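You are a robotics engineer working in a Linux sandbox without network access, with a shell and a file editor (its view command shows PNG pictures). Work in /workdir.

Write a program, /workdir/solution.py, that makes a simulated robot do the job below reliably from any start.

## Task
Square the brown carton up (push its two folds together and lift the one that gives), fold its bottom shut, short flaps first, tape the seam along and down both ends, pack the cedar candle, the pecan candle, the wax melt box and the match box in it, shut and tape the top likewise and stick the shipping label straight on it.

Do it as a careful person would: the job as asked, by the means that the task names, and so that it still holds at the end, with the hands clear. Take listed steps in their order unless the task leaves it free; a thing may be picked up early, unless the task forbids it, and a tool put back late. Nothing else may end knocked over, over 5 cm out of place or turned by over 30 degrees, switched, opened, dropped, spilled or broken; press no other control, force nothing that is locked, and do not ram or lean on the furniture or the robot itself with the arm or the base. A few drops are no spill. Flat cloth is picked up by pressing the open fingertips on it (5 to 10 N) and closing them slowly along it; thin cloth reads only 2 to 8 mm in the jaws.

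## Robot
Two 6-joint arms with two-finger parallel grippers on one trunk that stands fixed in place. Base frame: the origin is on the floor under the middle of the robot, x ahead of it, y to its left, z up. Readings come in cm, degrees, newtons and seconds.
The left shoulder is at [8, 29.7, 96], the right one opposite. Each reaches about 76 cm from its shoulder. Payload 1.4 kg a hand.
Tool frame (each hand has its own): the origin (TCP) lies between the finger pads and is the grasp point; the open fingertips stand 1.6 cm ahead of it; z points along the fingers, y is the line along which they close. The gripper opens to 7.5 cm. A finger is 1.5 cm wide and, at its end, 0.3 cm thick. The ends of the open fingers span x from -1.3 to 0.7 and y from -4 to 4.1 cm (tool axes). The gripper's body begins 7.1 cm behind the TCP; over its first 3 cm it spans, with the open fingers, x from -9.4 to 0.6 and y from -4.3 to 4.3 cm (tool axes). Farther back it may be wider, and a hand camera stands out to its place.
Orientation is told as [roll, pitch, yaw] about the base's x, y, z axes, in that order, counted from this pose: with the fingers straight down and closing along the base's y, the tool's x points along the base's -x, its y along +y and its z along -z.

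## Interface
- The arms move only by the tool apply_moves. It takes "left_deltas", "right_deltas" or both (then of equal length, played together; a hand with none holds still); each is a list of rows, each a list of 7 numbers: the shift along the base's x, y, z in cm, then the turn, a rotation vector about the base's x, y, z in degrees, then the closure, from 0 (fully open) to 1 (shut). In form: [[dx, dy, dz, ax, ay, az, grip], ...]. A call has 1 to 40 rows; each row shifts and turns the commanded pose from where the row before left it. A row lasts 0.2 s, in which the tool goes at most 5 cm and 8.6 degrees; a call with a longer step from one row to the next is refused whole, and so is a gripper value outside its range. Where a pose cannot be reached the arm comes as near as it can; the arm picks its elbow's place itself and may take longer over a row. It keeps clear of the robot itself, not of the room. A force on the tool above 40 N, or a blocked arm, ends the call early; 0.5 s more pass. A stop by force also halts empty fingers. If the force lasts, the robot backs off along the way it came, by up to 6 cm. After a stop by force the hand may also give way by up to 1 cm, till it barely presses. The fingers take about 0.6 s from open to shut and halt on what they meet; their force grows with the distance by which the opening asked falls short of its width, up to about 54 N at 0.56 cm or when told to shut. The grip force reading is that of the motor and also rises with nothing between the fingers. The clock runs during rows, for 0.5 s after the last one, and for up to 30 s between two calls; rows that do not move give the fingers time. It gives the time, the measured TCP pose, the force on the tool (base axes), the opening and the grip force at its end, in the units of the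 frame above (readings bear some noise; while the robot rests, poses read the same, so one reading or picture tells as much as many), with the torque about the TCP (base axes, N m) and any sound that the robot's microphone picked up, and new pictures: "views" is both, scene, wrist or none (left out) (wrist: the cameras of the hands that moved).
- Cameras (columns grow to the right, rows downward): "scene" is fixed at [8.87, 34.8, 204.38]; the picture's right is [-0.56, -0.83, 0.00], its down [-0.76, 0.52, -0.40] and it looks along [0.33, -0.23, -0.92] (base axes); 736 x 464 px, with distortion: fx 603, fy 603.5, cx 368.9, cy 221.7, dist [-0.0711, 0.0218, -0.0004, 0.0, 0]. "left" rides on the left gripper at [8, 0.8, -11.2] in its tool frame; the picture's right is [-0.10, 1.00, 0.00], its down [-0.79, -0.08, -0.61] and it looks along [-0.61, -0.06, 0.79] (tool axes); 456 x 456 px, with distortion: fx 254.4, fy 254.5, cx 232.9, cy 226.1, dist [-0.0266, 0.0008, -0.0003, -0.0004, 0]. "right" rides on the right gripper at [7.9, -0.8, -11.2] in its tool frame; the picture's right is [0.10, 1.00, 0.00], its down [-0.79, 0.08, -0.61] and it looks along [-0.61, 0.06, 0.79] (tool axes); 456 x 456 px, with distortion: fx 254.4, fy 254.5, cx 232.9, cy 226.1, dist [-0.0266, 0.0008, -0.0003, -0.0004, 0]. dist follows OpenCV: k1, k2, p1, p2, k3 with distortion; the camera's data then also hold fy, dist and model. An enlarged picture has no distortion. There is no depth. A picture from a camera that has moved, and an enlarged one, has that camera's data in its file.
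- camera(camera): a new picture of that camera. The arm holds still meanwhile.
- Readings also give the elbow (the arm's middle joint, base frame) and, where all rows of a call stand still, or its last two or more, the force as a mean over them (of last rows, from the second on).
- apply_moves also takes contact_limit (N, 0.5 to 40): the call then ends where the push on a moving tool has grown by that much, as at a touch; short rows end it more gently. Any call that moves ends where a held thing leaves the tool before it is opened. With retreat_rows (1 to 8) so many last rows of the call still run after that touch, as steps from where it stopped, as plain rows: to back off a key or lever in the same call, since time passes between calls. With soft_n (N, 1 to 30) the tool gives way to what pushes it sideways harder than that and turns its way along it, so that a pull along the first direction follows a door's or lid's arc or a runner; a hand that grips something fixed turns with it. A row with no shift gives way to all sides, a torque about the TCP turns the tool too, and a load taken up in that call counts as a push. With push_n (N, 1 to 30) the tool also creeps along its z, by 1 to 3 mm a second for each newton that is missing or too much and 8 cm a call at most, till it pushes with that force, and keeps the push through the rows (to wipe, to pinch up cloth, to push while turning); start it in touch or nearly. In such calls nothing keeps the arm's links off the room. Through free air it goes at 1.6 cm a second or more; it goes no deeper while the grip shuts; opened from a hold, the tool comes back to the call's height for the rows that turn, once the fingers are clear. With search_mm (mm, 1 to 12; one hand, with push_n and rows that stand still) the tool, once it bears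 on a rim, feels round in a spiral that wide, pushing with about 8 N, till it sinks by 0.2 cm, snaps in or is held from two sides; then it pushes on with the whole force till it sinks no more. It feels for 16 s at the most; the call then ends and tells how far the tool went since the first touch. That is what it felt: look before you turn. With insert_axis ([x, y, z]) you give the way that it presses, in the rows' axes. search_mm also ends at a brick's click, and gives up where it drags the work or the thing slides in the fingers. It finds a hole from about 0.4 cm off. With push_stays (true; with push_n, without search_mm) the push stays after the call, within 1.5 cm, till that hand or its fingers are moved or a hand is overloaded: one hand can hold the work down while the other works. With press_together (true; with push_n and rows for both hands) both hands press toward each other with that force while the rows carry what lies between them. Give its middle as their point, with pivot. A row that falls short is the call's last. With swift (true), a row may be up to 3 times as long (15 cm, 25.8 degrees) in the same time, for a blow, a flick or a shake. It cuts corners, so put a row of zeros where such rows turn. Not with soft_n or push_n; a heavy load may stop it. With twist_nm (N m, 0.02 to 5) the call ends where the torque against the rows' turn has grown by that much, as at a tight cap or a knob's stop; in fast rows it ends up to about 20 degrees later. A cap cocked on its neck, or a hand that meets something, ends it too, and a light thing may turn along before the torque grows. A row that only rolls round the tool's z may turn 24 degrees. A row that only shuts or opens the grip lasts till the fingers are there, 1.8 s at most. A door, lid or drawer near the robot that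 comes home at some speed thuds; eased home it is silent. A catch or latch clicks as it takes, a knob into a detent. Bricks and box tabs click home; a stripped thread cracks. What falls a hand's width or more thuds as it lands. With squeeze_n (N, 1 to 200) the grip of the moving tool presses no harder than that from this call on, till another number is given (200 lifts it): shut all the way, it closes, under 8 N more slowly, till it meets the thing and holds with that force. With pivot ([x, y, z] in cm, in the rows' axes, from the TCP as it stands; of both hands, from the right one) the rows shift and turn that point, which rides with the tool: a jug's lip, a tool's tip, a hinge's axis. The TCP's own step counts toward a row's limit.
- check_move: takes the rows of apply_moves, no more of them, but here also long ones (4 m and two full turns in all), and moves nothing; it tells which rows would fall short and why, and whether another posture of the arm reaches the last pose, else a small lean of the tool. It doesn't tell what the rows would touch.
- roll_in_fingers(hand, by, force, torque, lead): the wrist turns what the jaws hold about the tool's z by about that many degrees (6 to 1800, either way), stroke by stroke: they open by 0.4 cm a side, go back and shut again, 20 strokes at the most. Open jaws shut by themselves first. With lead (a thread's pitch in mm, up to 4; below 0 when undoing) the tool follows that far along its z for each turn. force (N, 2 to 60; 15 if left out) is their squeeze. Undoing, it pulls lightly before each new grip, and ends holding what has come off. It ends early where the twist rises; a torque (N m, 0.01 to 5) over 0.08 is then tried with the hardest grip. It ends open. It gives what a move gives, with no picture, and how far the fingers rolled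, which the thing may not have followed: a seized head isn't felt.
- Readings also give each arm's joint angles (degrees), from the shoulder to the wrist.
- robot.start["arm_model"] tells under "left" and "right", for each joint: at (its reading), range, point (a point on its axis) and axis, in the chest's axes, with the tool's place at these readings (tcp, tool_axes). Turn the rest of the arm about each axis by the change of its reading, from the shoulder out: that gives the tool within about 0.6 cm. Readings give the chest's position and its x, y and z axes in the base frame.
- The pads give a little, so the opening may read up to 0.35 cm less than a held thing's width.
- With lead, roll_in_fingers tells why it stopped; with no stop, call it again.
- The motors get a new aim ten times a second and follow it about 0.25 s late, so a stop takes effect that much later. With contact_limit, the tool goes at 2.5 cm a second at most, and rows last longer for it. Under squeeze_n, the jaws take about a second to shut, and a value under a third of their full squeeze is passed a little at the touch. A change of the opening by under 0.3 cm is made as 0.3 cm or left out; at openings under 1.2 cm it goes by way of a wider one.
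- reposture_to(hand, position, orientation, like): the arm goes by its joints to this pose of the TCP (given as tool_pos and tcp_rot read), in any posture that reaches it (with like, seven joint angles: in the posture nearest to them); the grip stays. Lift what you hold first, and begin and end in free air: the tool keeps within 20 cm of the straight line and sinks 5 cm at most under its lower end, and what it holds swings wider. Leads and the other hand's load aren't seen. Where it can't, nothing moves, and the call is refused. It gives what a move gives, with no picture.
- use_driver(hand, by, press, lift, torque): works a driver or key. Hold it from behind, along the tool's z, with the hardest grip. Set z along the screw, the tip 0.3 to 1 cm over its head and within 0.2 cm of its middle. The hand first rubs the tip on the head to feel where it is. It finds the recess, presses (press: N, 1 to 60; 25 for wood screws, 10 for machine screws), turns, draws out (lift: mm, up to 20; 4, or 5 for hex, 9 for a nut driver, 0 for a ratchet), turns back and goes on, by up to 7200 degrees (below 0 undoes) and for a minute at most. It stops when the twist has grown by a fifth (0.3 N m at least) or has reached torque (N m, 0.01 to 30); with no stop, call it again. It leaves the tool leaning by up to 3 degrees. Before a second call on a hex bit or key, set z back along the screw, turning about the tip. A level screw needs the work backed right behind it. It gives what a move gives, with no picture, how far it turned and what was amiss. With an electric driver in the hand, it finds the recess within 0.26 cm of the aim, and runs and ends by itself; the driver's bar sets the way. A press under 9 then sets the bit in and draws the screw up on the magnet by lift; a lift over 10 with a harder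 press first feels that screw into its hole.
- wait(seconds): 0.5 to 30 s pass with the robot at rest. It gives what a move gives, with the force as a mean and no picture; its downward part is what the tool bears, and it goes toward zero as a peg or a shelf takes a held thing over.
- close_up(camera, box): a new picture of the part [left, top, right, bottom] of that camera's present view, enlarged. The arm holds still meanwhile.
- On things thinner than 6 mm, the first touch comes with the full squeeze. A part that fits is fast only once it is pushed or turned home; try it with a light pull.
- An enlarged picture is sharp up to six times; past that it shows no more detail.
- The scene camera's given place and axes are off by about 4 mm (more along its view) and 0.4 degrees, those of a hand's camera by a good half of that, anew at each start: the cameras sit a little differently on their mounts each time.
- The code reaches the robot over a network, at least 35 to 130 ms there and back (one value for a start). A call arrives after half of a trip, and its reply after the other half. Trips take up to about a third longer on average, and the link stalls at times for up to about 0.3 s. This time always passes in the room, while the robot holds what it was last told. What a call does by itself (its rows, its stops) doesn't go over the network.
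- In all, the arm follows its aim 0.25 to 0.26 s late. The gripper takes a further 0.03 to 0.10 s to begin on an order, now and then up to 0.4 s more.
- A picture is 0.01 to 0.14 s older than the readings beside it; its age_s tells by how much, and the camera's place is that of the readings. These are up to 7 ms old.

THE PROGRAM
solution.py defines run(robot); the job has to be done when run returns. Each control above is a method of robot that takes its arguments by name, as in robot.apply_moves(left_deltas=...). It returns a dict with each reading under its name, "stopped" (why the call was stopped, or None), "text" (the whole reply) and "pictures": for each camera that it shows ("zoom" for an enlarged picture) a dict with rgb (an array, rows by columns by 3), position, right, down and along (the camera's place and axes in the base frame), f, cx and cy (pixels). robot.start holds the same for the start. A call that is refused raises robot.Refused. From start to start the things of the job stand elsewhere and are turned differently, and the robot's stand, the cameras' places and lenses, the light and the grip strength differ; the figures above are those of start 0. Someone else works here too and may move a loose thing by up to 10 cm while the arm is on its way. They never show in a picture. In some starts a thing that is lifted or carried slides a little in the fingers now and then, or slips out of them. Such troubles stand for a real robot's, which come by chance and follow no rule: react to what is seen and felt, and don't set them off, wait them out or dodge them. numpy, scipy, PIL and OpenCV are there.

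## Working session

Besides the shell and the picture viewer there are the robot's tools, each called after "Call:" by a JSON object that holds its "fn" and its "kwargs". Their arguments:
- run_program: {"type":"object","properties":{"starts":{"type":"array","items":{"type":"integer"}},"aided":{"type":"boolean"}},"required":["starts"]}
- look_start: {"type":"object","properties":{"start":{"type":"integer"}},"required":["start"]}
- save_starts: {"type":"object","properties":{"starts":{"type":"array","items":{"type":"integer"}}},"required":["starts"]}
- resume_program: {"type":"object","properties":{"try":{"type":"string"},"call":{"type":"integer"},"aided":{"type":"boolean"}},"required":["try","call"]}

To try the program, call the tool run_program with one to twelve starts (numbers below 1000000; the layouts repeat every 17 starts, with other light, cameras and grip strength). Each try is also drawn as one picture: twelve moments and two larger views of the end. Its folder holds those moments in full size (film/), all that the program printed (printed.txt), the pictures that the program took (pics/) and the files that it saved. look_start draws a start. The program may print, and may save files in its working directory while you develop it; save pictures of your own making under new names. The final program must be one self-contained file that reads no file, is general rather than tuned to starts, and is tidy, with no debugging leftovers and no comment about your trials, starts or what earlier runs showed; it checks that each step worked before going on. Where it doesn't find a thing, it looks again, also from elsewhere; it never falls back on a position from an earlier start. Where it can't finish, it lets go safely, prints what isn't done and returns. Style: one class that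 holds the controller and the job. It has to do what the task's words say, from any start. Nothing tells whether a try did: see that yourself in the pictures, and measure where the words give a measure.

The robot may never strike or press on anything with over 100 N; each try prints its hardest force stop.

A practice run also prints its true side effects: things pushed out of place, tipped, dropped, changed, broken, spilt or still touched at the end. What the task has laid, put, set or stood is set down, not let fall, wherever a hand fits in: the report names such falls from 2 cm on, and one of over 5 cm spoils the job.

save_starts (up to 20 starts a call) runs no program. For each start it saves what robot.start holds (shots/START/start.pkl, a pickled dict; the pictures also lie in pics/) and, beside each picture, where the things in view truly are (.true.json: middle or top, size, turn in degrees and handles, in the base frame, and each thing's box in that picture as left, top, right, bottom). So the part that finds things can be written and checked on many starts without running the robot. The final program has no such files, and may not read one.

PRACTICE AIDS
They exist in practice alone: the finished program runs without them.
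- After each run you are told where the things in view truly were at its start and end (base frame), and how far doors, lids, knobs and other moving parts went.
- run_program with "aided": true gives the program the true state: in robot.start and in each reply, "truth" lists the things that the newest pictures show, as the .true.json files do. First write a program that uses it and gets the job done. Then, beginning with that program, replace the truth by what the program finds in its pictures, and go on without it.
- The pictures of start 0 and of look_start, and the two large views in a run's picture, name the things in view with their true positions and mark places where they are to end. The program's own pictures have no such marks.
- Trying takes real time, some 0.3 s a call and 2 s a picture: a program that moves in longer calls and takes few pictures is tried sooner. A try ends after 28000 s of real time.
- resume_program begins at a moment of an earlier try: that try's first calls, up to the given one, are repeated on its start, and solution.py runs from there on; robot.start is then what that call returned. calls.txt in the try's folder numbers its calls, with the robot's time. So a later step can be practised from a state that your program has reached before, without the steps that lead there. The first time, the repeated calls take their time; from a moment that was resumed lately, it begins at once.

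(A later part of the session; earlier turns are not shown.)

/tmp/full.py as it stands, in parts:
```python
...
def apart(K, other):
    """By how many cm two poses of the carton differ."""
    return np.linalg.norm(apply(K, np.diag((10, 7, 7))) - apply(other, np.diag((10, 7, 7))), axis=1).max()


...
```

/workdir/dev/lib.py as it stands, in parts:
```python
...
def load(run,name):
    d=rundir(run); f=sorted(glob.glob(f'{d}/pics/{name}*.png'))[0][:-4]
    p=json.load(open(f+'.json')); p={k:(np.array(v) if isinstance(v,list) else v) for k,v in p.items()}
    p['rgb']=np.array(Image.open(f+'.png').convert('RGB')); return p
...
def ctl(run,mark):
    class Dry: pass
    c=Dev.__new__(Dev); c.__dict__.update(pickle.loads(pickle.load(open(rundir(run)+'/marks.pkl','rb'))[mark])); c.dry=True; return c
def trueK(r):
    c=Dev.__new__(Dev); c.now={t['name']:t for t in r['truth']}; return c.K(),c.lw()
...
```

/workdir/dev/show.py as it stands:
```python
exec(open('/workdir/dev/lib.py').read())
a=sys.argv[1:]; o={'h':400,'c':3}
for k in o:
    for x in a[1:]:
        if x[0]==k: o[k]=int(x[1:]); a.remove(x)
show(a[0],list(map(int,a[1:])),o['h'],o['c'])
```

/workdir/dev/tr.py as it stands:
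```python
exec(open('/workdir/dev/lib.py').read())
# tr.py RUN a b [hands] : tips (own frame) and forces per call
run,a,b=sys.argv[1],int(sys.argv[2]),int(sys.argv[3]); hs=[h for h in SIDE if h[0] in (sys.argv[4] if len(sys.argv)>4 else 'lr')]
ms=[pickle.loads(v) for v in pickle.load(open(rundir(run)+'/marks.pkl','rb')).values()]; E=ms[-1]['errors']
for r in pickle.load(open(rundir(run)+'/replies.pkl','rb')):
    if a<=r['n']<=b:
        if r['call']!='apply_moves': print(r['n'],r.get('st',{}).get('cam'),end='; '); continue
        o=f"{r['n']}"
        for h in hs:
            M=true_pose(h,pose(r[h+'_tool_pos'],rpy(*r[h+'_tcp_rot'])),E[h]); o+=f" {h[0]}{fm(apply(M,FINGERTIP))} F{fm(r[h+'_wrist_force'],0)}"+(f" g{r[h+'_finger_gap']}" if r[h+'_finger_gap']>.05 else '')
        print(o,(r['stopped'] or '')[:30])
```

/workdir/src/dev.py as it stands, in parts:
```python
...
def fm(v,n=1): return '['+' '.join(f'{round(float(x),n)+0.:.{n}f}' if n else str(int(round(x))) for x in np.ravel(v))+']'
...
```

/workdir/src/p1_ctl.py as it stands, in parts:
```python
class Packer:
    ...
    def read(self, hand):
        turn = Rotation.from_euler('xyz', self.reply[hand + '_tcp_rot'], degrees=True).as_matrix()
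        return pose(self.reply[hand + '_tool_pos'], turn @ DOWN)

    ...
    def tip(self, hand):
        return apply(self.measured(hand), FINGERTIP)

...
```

View /workdir/dev/o.png

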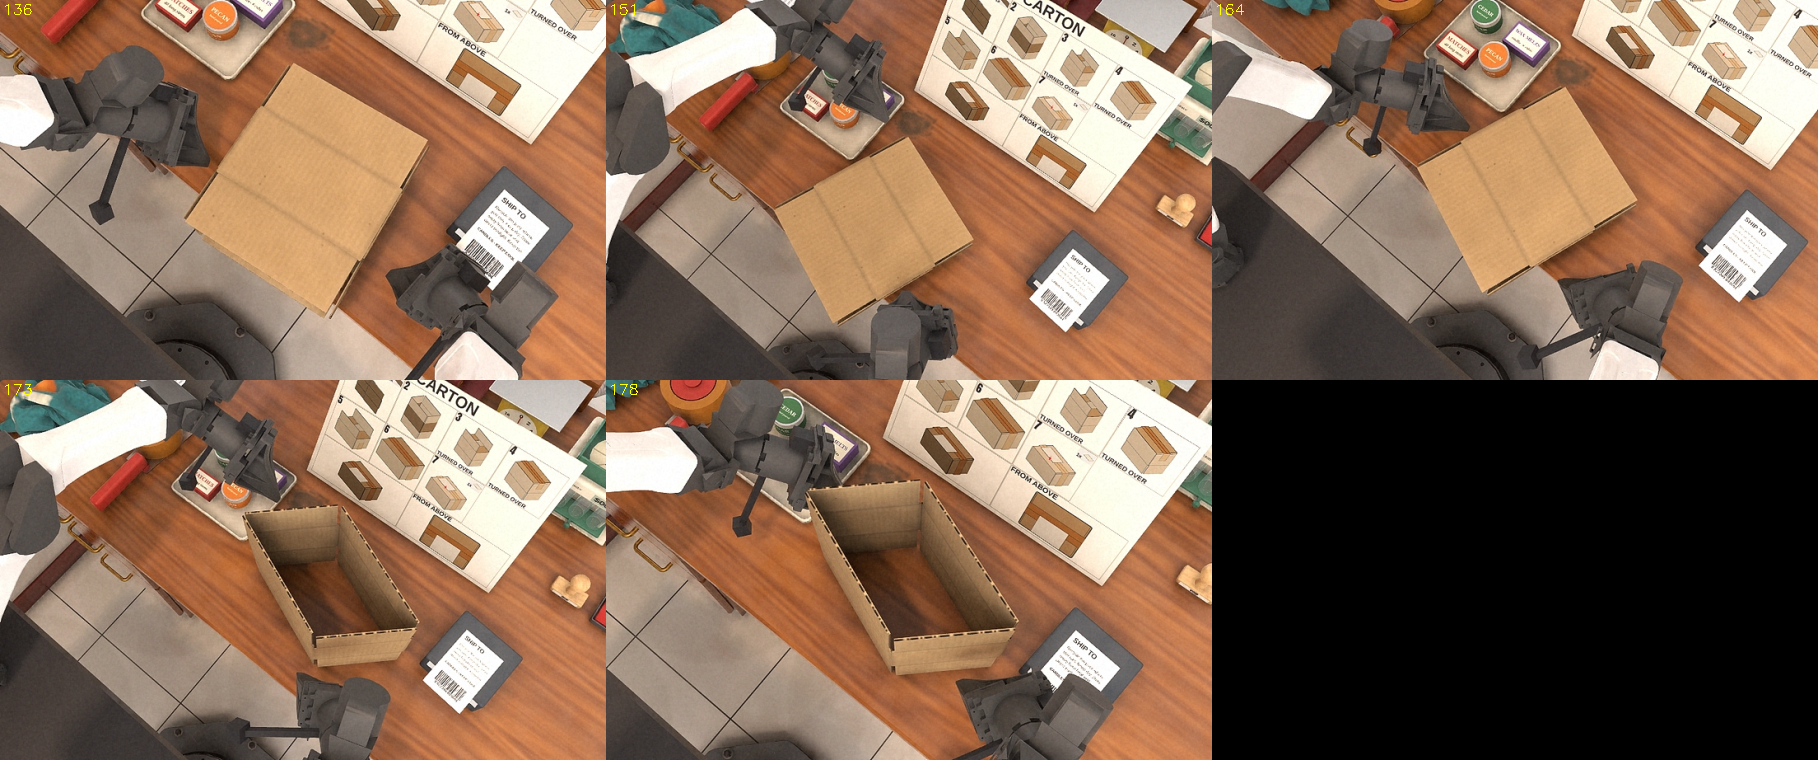

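```bash
cd /workdir && cat > dev/cr.py <<'E'
exec(open('/workdir/dev/lib.py').read())
import re
for d in sorted(glob.glob(f'/workdir/runs/{sys.argv[1]}_*')):
    t=open(d+'/log.txt').read(); c=ctl(d,'s2'); R={r['n']:r for r in pickle.load(open(d+'/replies.pkl','rb'))}; o=[]
    for m in re.finditer(r'<crease (\w+): \[([^\]]*)\][^>]*> #(\d+) saw',t):
        h,n=m.group(1),int(m.group(3))
        if any(R.get(n+k,{}).get('call')!='apply_moves' for k in range(1,6)): continue
        st=R[n]['st']; hz=st['K'][2,3]+4.7; z=[]
        for k in (2,3,4): c.reply=R[n+k]; z.append(hz-c.tip(h)[2])
        nx=next(R[k] for k in range(n+5,n+12) if 'st' in R[k]); K0,K1=trueK(R[n])[0],trueK(nx)[0]
        o.append(f"{h[0]}{m.group(2).split()[2]} d{fm(z)[1:-1]} g{R[n+3][h+'_finger_gap']:.1f} m{apart(K0,K1) if K0 is not None and K1 is not None else -1:.1f} |")
    print(d[-3:],*o)
E
python3 dev/cr.py 080; python3 dev/cr.py 081;  for s in 120 126 127 128 132 133 134; do echo == $s; sed -n '/@s5=/,/@s9=/p' runs/081_start$s/log.txt | grep -ao '#[0-9]* mat.*' | sed 's/t0//g' | awk '{print $1, $(NF-4),$(NF-3),$(NF-2),$(NF-1),$NF}' | sed 's/#[0-9]* [^a-z]*//' | tr '\n' ' '; echo; done; sed -n '/@s9=/,$p' runs/081_start128/log.txt | cut -c1-200 | head -24
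```

```text
102 r12 d3.5 4.5 3.4 g1.5 m1.3 | r0 d3.5 4.8 3.3 g1.9 m0.4 |
105 l-35 d3.6 3.9 3.9 g0.9 m0.5 | r12 d3.6 4.7 3.5 g0.9 m1.1 |
106 l-35 d3.1 4.1 3.8 g1.6 m0.8 | r12 d3.7 4.9 3.7 g1.2 m2.1 | l-25 d3.6 4.0 3.8 g2.1 m0.5 | r0 d3.7 5.0 3.6 g1.0 m0.4 |
107 l-35 d4.6 5.0 5.0 g1.1 m0.6 | r12 d3.3 4.3 3.3 g0.8 m1.2 | l-25 d4.0 4.5 4.4 g1.8 m0.7 |
108 l-35 d3.8 4.1 4.0 g1.4 m0.3 | r12 d3.5 4.6 3.6 g1.1 m2.1 | r0 d3.5 4.7 3.5 g0.9 m0.1 |
110 l-45 d3.9 4.1 4.0 g1.7 m0.7 | r12 d3.7 4.3 3.6 g2.0 m1.3 | r12 d3.8 4.6 3.6 g1.9 m1.8 | r12 d3.8 4.6 3.6 g1.7 m1.8 | r12 d3.8 4.6 3.5 g1.9 m2.0 | r12 d3.8 4.7 3.7 g1.9 m2.0 | r12 d3.8 4.5 3.7 g1.5 m2.1 |
112 l-35 d4.4 4.7 4.4 g1.6 m0.8 | r12 d3.2 4.7 3.3 g1.6 m1.5 |
114 l-35 d3.6 4.5 4.6 g1.0 m0.9 | r12 d3.6 4.6 3.4 g1.9 m1.2 | r0 d3.6 4.8 3.5 g0.9 m0.2 |
116
118 r12 d3.6 4.8 3.7 g1.2 m1.8 | r0 d3.6 4.8 3.4 g1.5 m0.2 |
120 l-45 d3.8 4.0 4.1 g1.0 m0.4 | r12 d3.5 4.4 3.4 g1.0 m1.9 | l-35 d3.9 4.2 4.2 g1.8 m0.7 | r0 d3.6 4.8 3.5 g1.0 m0.3 |
121
126 l-35 d5.1 5.3 4.9 g1.9 m0.9 | r12 d3.5 4.4 3.3 g1.9 m1.2 | r12 d3.6 4.6 3.3 g1.2 m2.0 | l-35 d4.5 4.9 4.7 g2.0 m0.8 | r0 d3.6 4.8 3.4 g1.5 m0.5 |
127 l-25 d2.3 2.9 3.2 g0.7 m0.3 | r12 d3.6 4.4 3.6 g1.6 m1.7 | l-25 d2.6 3.1 3.2 g1.5 m0.3 | r0 d3.5 4.5 3.4 g1.0 m0.2 |
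128 r-35 d3.9 4.4 4.5 g0.9 m1.1 | r12 d3.6 4.3 3.6 g1.1 m1.3 | l-25 d3.2 3.6 3.4 g1.7 m0.5 | r0 d3.5 4.3 3.3 g3.8 m0.8 | r0 d3.7 4.3 3.3 g3.8 m0.9 | r0 d3.7 4.3 3.3 g3.9 m0.9 | r0 d3.6 4.3 3.3 g3.8 m0.9 | r0 d3.6 4.2 3.3 g3.7 m0.8 | r0 d3.7 4.3 3.4 g3.8 m0.9 | r0 d3.7 4.2 3.4 g3.7 m0.9 | r0 d3.7 4.2 3.4 g3.7 m0.7 | r0 d3.6 4.4 3.3 g3.9 m0.7 | r0 d3.6 4.2 3.2 g3.8 m0.8 | r0 d3.7 4.4 3.3 g3.9 m0.8 |
129 l-35 d4.6 5.5 5.0 g2.1 m44.4 |
130
132 l-35 d4.0 4.5 4.2 g1.0 m0.5 | r12 d3.5 4.7 3.7 g1.6 m1.4 | l-25 d4.0 4.4 4.3 g1.8 m0.5 | r0 d3.6 4.8 3.5 g1.6 m0.5 | r0 d4.1 5.0 3.5 g1.9 m0.3 | r0 d3.8 4.9 3.4 g1.4 m0.3 |
133 l-35 d3.0 3.5 3.6 g0.9 m0.3 | r12 d3.6 4.5 3.8 g1.3 m1.9 | l-35 d4.1 4.7 4.9 g1.9 m0.5 | l-35 d4.6 4.6 4.3 g1.9 m0.4 | l-35 d4.3 4.8 4.5 g1.9 m0.7 | l-25 d4.4 4.5 3.9 g1.8 m0.2 | l-35 d4.4 4.7 4.5 g1.9 m0.5 | r0 d3.6 4.7 3.4 g0.9 m0.2 |
134 l-45 d4.6 4.9 4.8 g1.6 m0.5 | r12 d3.6 4.7 3.6 g0.9 m1.8 | l-25 d3.9 4.4 4.8 g1.9 m0.7 | l-25 d4.9 4.8 4.3 g1.9 m0.2 | r0 d3.7 4.8 3.5 g0.9 m0.2 |
== 120
mat[4.9 0.2]-3=[4.7 0.3 -3.4] mat[5.2 2.1]-9=[5.1 2.0 -3.4] mat[5.2 2.6]-12=[5.1 2.5 -3.4] wax[-2.9 0.2]0=[-2.7 0.3 -3.1]t5 wax[-3.0 4.6]0=[-2.8 4.8 -3.1]t5 t5 ced[2.0 -3.0]0=[2.2 -3.0 -2.7]t6 t5 ced[2.0 -4.5]0=[2.1 -4.5 -2.7]t6 t6 pec[-2.5 -1.4]0=[-2.5 -1.4 -2.7]t6 
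== 126
mat[4.5 0.6]0=[4.5 0.6 -3.4] mat[5.1 2.1]-9=[4.8 2.1 -3.4] mat[5.4 2.8]-12=[5.0 2.7 -3.4] wax[-2.9 0.2]0=[-2.8 0.3 -3.1]t5 wax[-2.8 4.8]0=[-3.0 4.7 -3.1]t5 t5 ced[2.1 -2.6]0=[1.7 -2.8 -2.7]t5 t5 ced[1.5 -4.5]0=[1.4 -4.4 -2.7]t5 t5 pec[-2.2 -1.1]0=[-2.5 -1.1 -2.7]t6 
== 127
mat[5.1 0.4]-3=[4.7 0.3 -3.4] mat[5.5 1.9]-9=[5.1 1.8 -3.4] mat[5.6 2.5]-12=[5.2 2.4 -3.4] wax[-2.5 -0.2]0=[-2.2 0.1 -3.2]t4 wax[-2.4 4.4]0=[-2.2 4.7 -3.2]t4 t4 ced[2.1 -2.2]0=[1.9 -2.4 -2.7]t5 t4 ced[1.8 -4.5]0=[1.5 -4.6 -2.7]t5 t6 pec[-2.2 -1.8]0=[-2.3 -1.4 -2.7]t6 
== 128
mat[4.9 0.1]0=[4.4 0.0 -3.4] mat[5.1 1.8]-9=[4.8 1.8 -3.4] mat[5.4 2.4]-12=[4.9 2.4 -3.4] mat[5.5 2.8]-12=[5.1 2.8 -3.4] wax[-2.8 0.1]3=[-2.5 -0.1 -3.1]t5 wax[-2.5 4.6]3=[-2.3 4.6 -3.2]t4 t4 ced[1.1 -2.8]0=[1.1 -2.8 -2.8]t4 t4 ced[1.0 -4.5]0=[0.7 -4.6 -2.9] pec[-3.8 -1.2]0=[-3.6 -1.2 -2.6] 
== 132
mat[4.9 0.1]0=[4.7 0.2 -3.4] mat[5.4 1.9]-15=[5.2 2.0 -3.4] mat[5.5 2.4]-18=[5.3 2.4 -3.4] wax[-2.6 0.2]3=[-2.6 0.3 -3.1]t5 wax[-2.6 4.6]0=[-2.6 4.9 -3.1]t5 t5 ced[2.1 -3.0]0=[2.1 -3.0 -2.7]t6 t5 ced[2.1 -4.6]0=[2.0 -4.6 -2.7]t6 t6 pec[-2.2 -1.5]0=[-2.4 -1.5 -2.7]t6 
== 133
mat[5.0 0.5]-3=[4.9 0.3 -3.4] mat[5.9 2.2]-18=[5.7 2.2 -3.4] wax[-2.5 0.2]0=[-2.5 0.3 -3.1]t5 wax[-2.4 4.6]0=[-2.3 4.8 -3.2]t4 t4 ced[1.9 -2.6]0=[2.1 -2.8 -2.7]t6 t4 ced[1.9 -4.4]0=[2.0 -4.5 -2.7]t5 t6 pec[-2.0 -1.4]0=[-2.4 -1.2 -2.7]t6 
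== 134
mat[5.0 0.1]0=[4.8 0.0 -3.4] mat[5.8 1.9]-12=[5.5 1.7 -3.4] mat[6.1 3.0]-18=[5.9 2.8 -3.4] wax[-2.6 -0.2]0=[-2.6 -0.3 -3.1]t5 wax[-2.8 4.5]0=[-2.7 4.6 -3.1]t5 t5 ced[1.6 -2.4]0=[1.6 -2.5 -2.7]t5 t5 ced[1.5 -4.5]0=[1.5 -4.6 -2.7]t5 t6 pec[-2.4 -1.5]0=[-2.5 -1.5 -2.7]t6 
@s9=504 t1058 <work on the carton: [41.0 -1.0 81.3]36 -0.5> <hold the carton: [0] 0.5> <pinch: [32 45 45 40 0 0] > #509 saw q0.90/1  err[-0.1 0.2 0.1]-0,-0 | lb90 K[37.6 1.2 81.2]
<skew: [] 6.2> #518 saw q0.88/1  err[0.0 0.2 0.0]-0,1 | fb90 K[41.4 -0.9 81.2] x39
<fold left left: [-4 150 5 20 0] 0.6 0.6> #524 saw q0.88/1  err[0.0 0.1 0.1]-0,0 | x38
<flap: [57 28] 5.7 5.4> #533 saw q0.82/1 lt57 err[-0.1 0.1 0.1]-0,-0 | lt57
<crease left: [4 0 -25 180] 1.2 -10.8> #537 saw q0.82/1 lt57 err[-0.1 0.1 0.1]-0,-0 | bb90 K[41.3 -0.8 81.2]
<flap: [84 28] 5.4 5.1> #545 saw q0.83/1 lt84 err[-0.1 0.1 0.1]-0,0 | K[40.9 -1.1 81.2] x37
<fold right right: [0 350 5 12 0] 0.4 1.0> #548 saw q0.84/1 lt84 err[-0.1 0.1 0.0]-0,1 | bb90 fb90 lt83 rb90
<flap: [46 27] 5.5 5.4> #557 saw q0.82/1 lt84 rt46 err[-0.1 0.1 0.1]-0,0 | rt46 K[40.4 -1.4 81.2]
<crease right: [4 0 0 180] 0.9 1.3> #562 saw q0.80/2 lt84 rt46 err[0.2 0.3 0.0]-0,0 | bb90
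<flap: [64 -1] 5.4 5.1> #570 saw q0.83/1 lt84 rt64 err[-0.1 0.1 0.1]-0,0 | rt74 K[39.9 -1.9 81.2] x35
<crease right: [4 0 0 180] 0.9 1.3> #575 saw q0.73/2 lt84 rt64 err[0.2 0.3 0.0]0,0 | bb90 fb90 lt83 rb90
<flap: [62 62] 5.4 5.4> #583 saw q0.86/1 lt84 rt62 err[-0.1 0.1 0.1]0,0 | rt78 K[39.5 -2.5 81.2] x33
<crease right: [-4 0 0 0] 0.9 1.3> #587 saw q0.85/2 lt84 rt62 err[0.2 0.3 0.0]0,-0 | bb90 fb90 lt83 rb90
<flap: [61 61] 5.4 5.4> #595 saw q0.87/1 lt84 rt61 err[-0.1 0.1 0.1]-0,-0 | rt80 K[38.8 -2.8 81.2] x34
<crease right: [4 0 0 180] 0.9 1.3> #599 saw q0.74/2 lt84 rt61 err[0.2 0.3 0.0]0,0 | bb90 fb90 lt83 rb90 K[38.8 -2.7 81.2] x35
<flap: [62 60] 5.4 5.4> #607 saw q0.84/1 lt84 rt62 err[-0.1 0.1 0.1]-0,-0 | rt81 K[38.4 -3.3 81.2] x33

attempt>fold_shut

@e2=607 t1301 Could not fold the top shut: the right flap does not stay folded.
#609 saw q0.84/1 lt84 rt62 err[-0.1 0.1 0.1]-0,-0 | 
<work on the carton: [41.0 -1.0 81.3]36 -0.5> <crease right: [4 0 0 180] 0.9 1.3> #613 saw q0.78/2 lt84 rt62 err[0.2 0.3 0.0]0,0 | bb90 fb90 lt83 rb90
<flap: [62 61] 5.5 5.5> #621 saw q0.88/1 lt84 rt62 err[-0.1 0.2 0.1]-0,-0 | rt82 K[37.9 -3.8 81.2] x31
<crease right: [-4 0 0 0] 0.9 1.3> #625 saw q0.83/2 lt84 rt62 err[0.2 0.4 0.0]-0,-0 | bb90 fb90 lt83
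```

```bash
cd /workdir && sed -n '/@s7=/,/@s9=/p' runs/081_start128/log.txt | cut -c1-200; python3 dev/tr.py 081.128 486 504 l; python3 dev/show.py 081.128 451 467 487 503 h400 c4
```

```text
@s7=449 t941 #458 saw q0.92/1  err[-0.1 0.1 0.1]0,0 | lb90
#468 saw q0.91/1  err[-0.1 0.1 0.1]0,0 | 
#469 mat[5.4 2.9]-15=[5.2 2.8 -3.4]t0 wax[-1.9 4.6]3=[-2.3 4.6 -3.2]t4 ced[1.1 -2.8]0=[1.1 -2.8 -2.8]t4
#471 saw q0.92/1  err[0.0 0.1 0.1]0,0 | bb90 K[37.0 0.5 81.2]
#484 saw q0.89/1  err[-0.1 0.2 0.1]0,0 | K[37.1 0.4 81.2]
#485 mat[5.5 2.9]-15=[5.3 2.8 -3.4]t0 wax[-1.8 4.6]3=[-2.3 4.7 -3.2]t4 ced[1.0 -4.5]0=[0.7 -4.6 -2.9]t0

@s8=485 t1015 #493 saw q0.87/1  err[-0.1 0.2 0.1]0,0 | fb90 rb90 K[37.1 0.5 81.2]
#503 saw q0.86/1  err[-0.1 0.2 0.1]0,0 | K[37.6 1.1 81.2] x61
#504 mat[5.0 2.8]-15=[5.2 2.8 -3.4]t0 wax[-2.2 4.9]0=[-2.0 4.9 -3.2]t4 ced[0.5 -4.5]0=[0.8 -4.5 -2.9]t0 pec[-3.8 -1.2]0=[-3.6 -1.2 -2.6]t0

@s9=504 t1058 <work on the carton: [41.0 -1.0 81.3]36 -0.5> <hold the carton: [0] 0.5> <pinch: [32 45 45 40 0 0] > #509 saw q0.90/1  err[-0.1 0.2 0.1]-0,-0 | lb90 K[37.6 1.2 81.2]
486 l[39.9 24.9 87.5] F[0 -1 0] g7.25 
487 left; 488 l[38.1 25.6 81.7] F[-1 0 2] g7.25 
489 l[36.9 26.3 78.4] F[1 -1 1] g7.25 
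490 l[36.9 26.4 78.2] F[-1 0 1] g5.35 
491 l[37.2 26.2 84.5] F[0 0 -2] g5.35 
492 l[35.6 -3.5 99.0] F[0 0 0] g5.33 
493 scene; 494 l[35.9 -4.1 95.5] F[3 -2 0] g5.33 
495 l[36.3 -4.5 89.6] F[0 0 0] g5.33 
496 l[35.8 -4.8 84.8] F[0 0 0] g5.33 
497 l[35.7 -3.5 79.9] F[-1 1 0] g5.33 
498 l[36.2 -2.6 79.5] F[-2 0 0] g5.33 
499 l[36.7 -2.0 79.5] F[-4 0 0] g5.33 
500 l[36.9 -2.2 79.1] F[-2 -1 1] g5.33 
501 l[37.5 -2.1 79.1] F[0 0 2] g6.34 
502 l[36.2 -3.7 98.4] F[0 1 -2] g6.34 
503 scene; 504 left; 
```

View /workdir/dev/o.png

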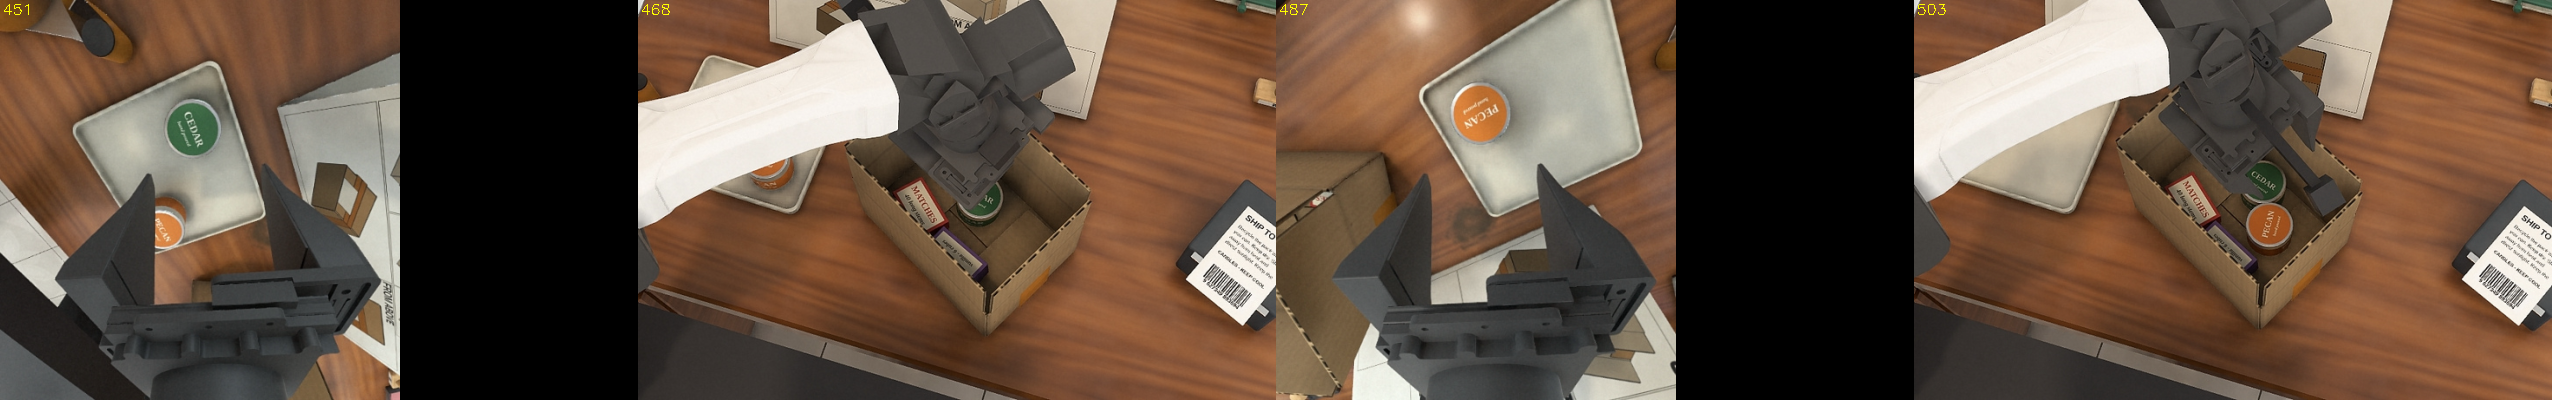

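```bash
cd /workdir && sed -n '/@s9=/,/@s10/p' runs/081_start133/log.txt | grep -a "flap:\|@e" | cut -c1-130 | head -12; echo; sed -n '/@s9=/,/@s10/p' runs/081_start132/log.txt | grep -a "flap:\|@e" | cut -c1-130 | head -12;  sed -n '/@s10=/,/@e1/p' runs/081_start134/log.txt | grep -av "NOTE heard" | cut -c1-200 | tail -12; grep -a "STOP" runs/081_start127/log.txt | cut -c1-200;  grep -ah "NOTE the" runs/081_*/log.txt | sed 's/.*#/#/' | cut -c1-140; python3 dev/show.py 081.133 490 503 520 h380
```

```text
<flap: [53 23] 5.5 5.2> #483 saw q0.69/1 lt53 err[-0.2 -0.1 0.1]-0,-0 | lt53 K[43.1 -0.7 81.2]
<flap: [60 22] 4.8 4.4> #496 saw q0.69/1 lt60 err[-0.2 -0.1 0.1]-1,0 | K[42.6 -0.9 81.2] x37
<flap: [60 22] 4.7 4.4> #508 saw q0.71/1 lt60 err[-0.3 -0.1 0.1]-0,0 | K[42.2 -1.0 81.2] x36
<flap: [59 22] 4.7 4.4> #520 saw q0.72/1 lt59 err[-0.2 -0.1 0.1]-0,0 | K[41.6 -1.3 81.2] x35
<flap: [59 22] 4.8 4.8> #531 saw q0.73/1 lt59 err[-0.3 -0.1 0.1]0,0 | K[41.4 -1.3 81.2] x34
@e1=531 t1081 Could not fold the top shut: the left flap does not stay folded.
<flap: [97 23] 5.1 4.9> #562 saw q0.74/1 lt97 err[-0.3 -0.1 0.1]-0,0 | K[42.5 -0.9 81.2] x33
<flap: [50 11] 4.8 4.9> #573 saw q0.75/1 lt97 rt50 err[-0.3 -0.1 0.0]-0,0 | rt52 K[42.1 -1.3 81.2]
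<flap: [47 12] 5.0 4.8> #599 saw q0.74/1 lt97 ft47 err[-0.3 -0.1 0.1]-0,0 | bb90 ft47 K[41.9 -2.2 81.2] x34
<flap: [48 -3] 6.2 4.7> #613 saw q0.81/1 lt97 ft47 bt48 err[-0.3 0.0 0.1]-0,0 | bt47 K[41.7 -2.1 81.2] x33

<flap: [51 23] 6.1 6.0> #523 saw q0.80/1 lt51 err[-0.1 0.0 0.1]-0,-0 | lt50
<flap: [86 23] 6.2 5.6> #535 saw q0.78/1 lt86 err[-0.1 0.0 0.1]-0,0 | rb90 K[44.7 -1.0 81.2]
<flap: [50 2] 6.4 6.4> #546 saw q0.82/1 lt86 rt50 err[-0.1 0.0 0.0]-0,0 | rt50 K[44.2 -1.4 81.2]
<flap: [65 -1] 5.6 5.1> #559 saw q0.83/1 lt86 rt65 err[-0.1 0.1 0.1]-0,-0 | rt85 K[43.8 -1.8 81.2]
<flap: [63 63] 5.5 5.5> #571 saw q0.84/1 lt86 rt63 err[-0.1 0.0 0.1]-0,-0 | rt88 K[43.7 -2.0 81.2]
<flap: [47 10] 5.5 4.9> #595 saw q0.83/1 lt86 ft47 err[-0.1 0.0 0.1]-0,-0 | bb90 ft47
<flap: [47 -1] 6.9 4.8> #609 saw q0.91/1 lt86 ft47 bt47 err[-0.1 0.0 0.0]-0,-0 | bt47 fb90 K[43.3 -2.0 81.2] x36
#650 saw q0.85/1 lt93 err[-0.5 0.3 0.1]0,-0 | lb90 lt93
<tape: [] 1.0> <hold: [8] 2.4> #654 saw q0.83/1 lt93 err[-0.5 0.3 0.1]0,-0 | fb90
<hold: [8] 2.4> #658 saw q0.85/1 lt93 err[-0.5 0.3 0.1]0,-0 | bb90
<hold: [32] 2.0> #692 saw q0.84/1 lt93 err[-0.5 0.2 0.1]0,0 | 
<hold: [32] 2.0> #696 saw q0.82/1 lt93 err[-0.5 0.2 0.1]0,-0 | 
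  #697 STOP  [('left ', 'row 24 (row 24: the arm would meet the other arm; short by 0.6 cm and 1.0 degrees)')]
  #698 STOP  [('left ', 'row 1 (row 1: the arm would meet the other arm; short by 2.0 cm and 3.0 degrees)')]
  #699 STOP  [('left ', 'row 1 (row 1: the arm would meet the other arm; short by 2.1 cm and 3.0 degrees)')]

attempt>tape_shut>lay_strip>travel

@e1=699 t1493 Could not tape the top: the left hand is held up on its way.
  #344 STOP  [('left ', "row 1 (row 1: the arm can't take that pose from this posture; short by 0.0 cm and 4.0 degrees)")]
  #772 STOP  [('left ', 'row 20 (row 20: the arm would meet the other arm; short by 1.5 cm and 6.0 degrees)')]
#182 NOTE the left forearm leant on something, up to 5 N 
#209 NOTE the left forearm leant on something, up to 5 N 
#404 NOTE the left forearm leant on something, up to 4 N 
#340 NOTE the left forearm leant on something, up to 4 N 
#341 NOTE the left forearm leant on something, up to 5 N 
#452 NOTE the left forearm leant on something, up to 5 N 
#453 NOTE the left forearm leant on something, up to 4 N 
```

View /workdir/dev/o.png

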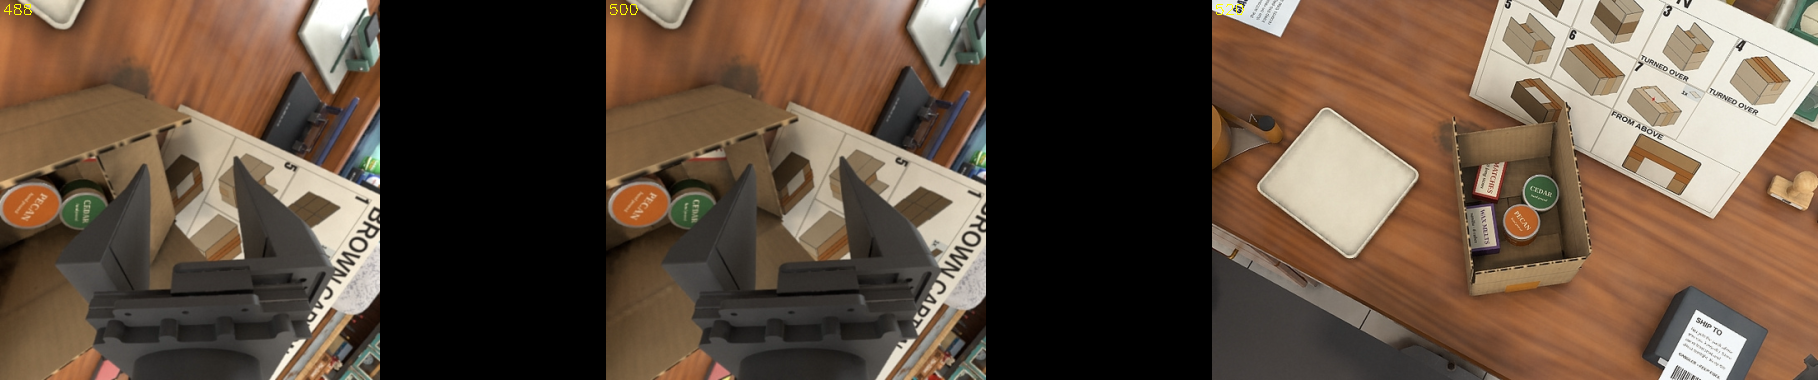

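```bash
cd /workdir && ls && wc -l src/*.py && ls runs | tail -30
```

```text
bak
dev
pics
runs
shots
solution.py
src
start0
   160 src/dev.py
   526 src/p0_geom.py
   359 src/p0_vis.py
   243 src/p1_ctl.py
   270 src/p2_see.py
   176 src/p3_open.py
   106 src/p4_turn.py
    89 src/p5_fold.py
   233 src/p6_gun.py
   194 src/p7_pack.py
   153 src/p8_job.py
  2509 total
077_start1
077_start10
077_start4
078_start0
078_start1
078_start14
078_start2
078_start7
078_start8
079_start2
080_start102
080_start105
080_start106
080_start107
080_start108
080_start110
080_start112
080_start114
080_start116
080_start118
081_start120
081_start121
081_start126
081_start127
081_start128
081_start129
081_start130
081_start132
081_start133
081_start134
```

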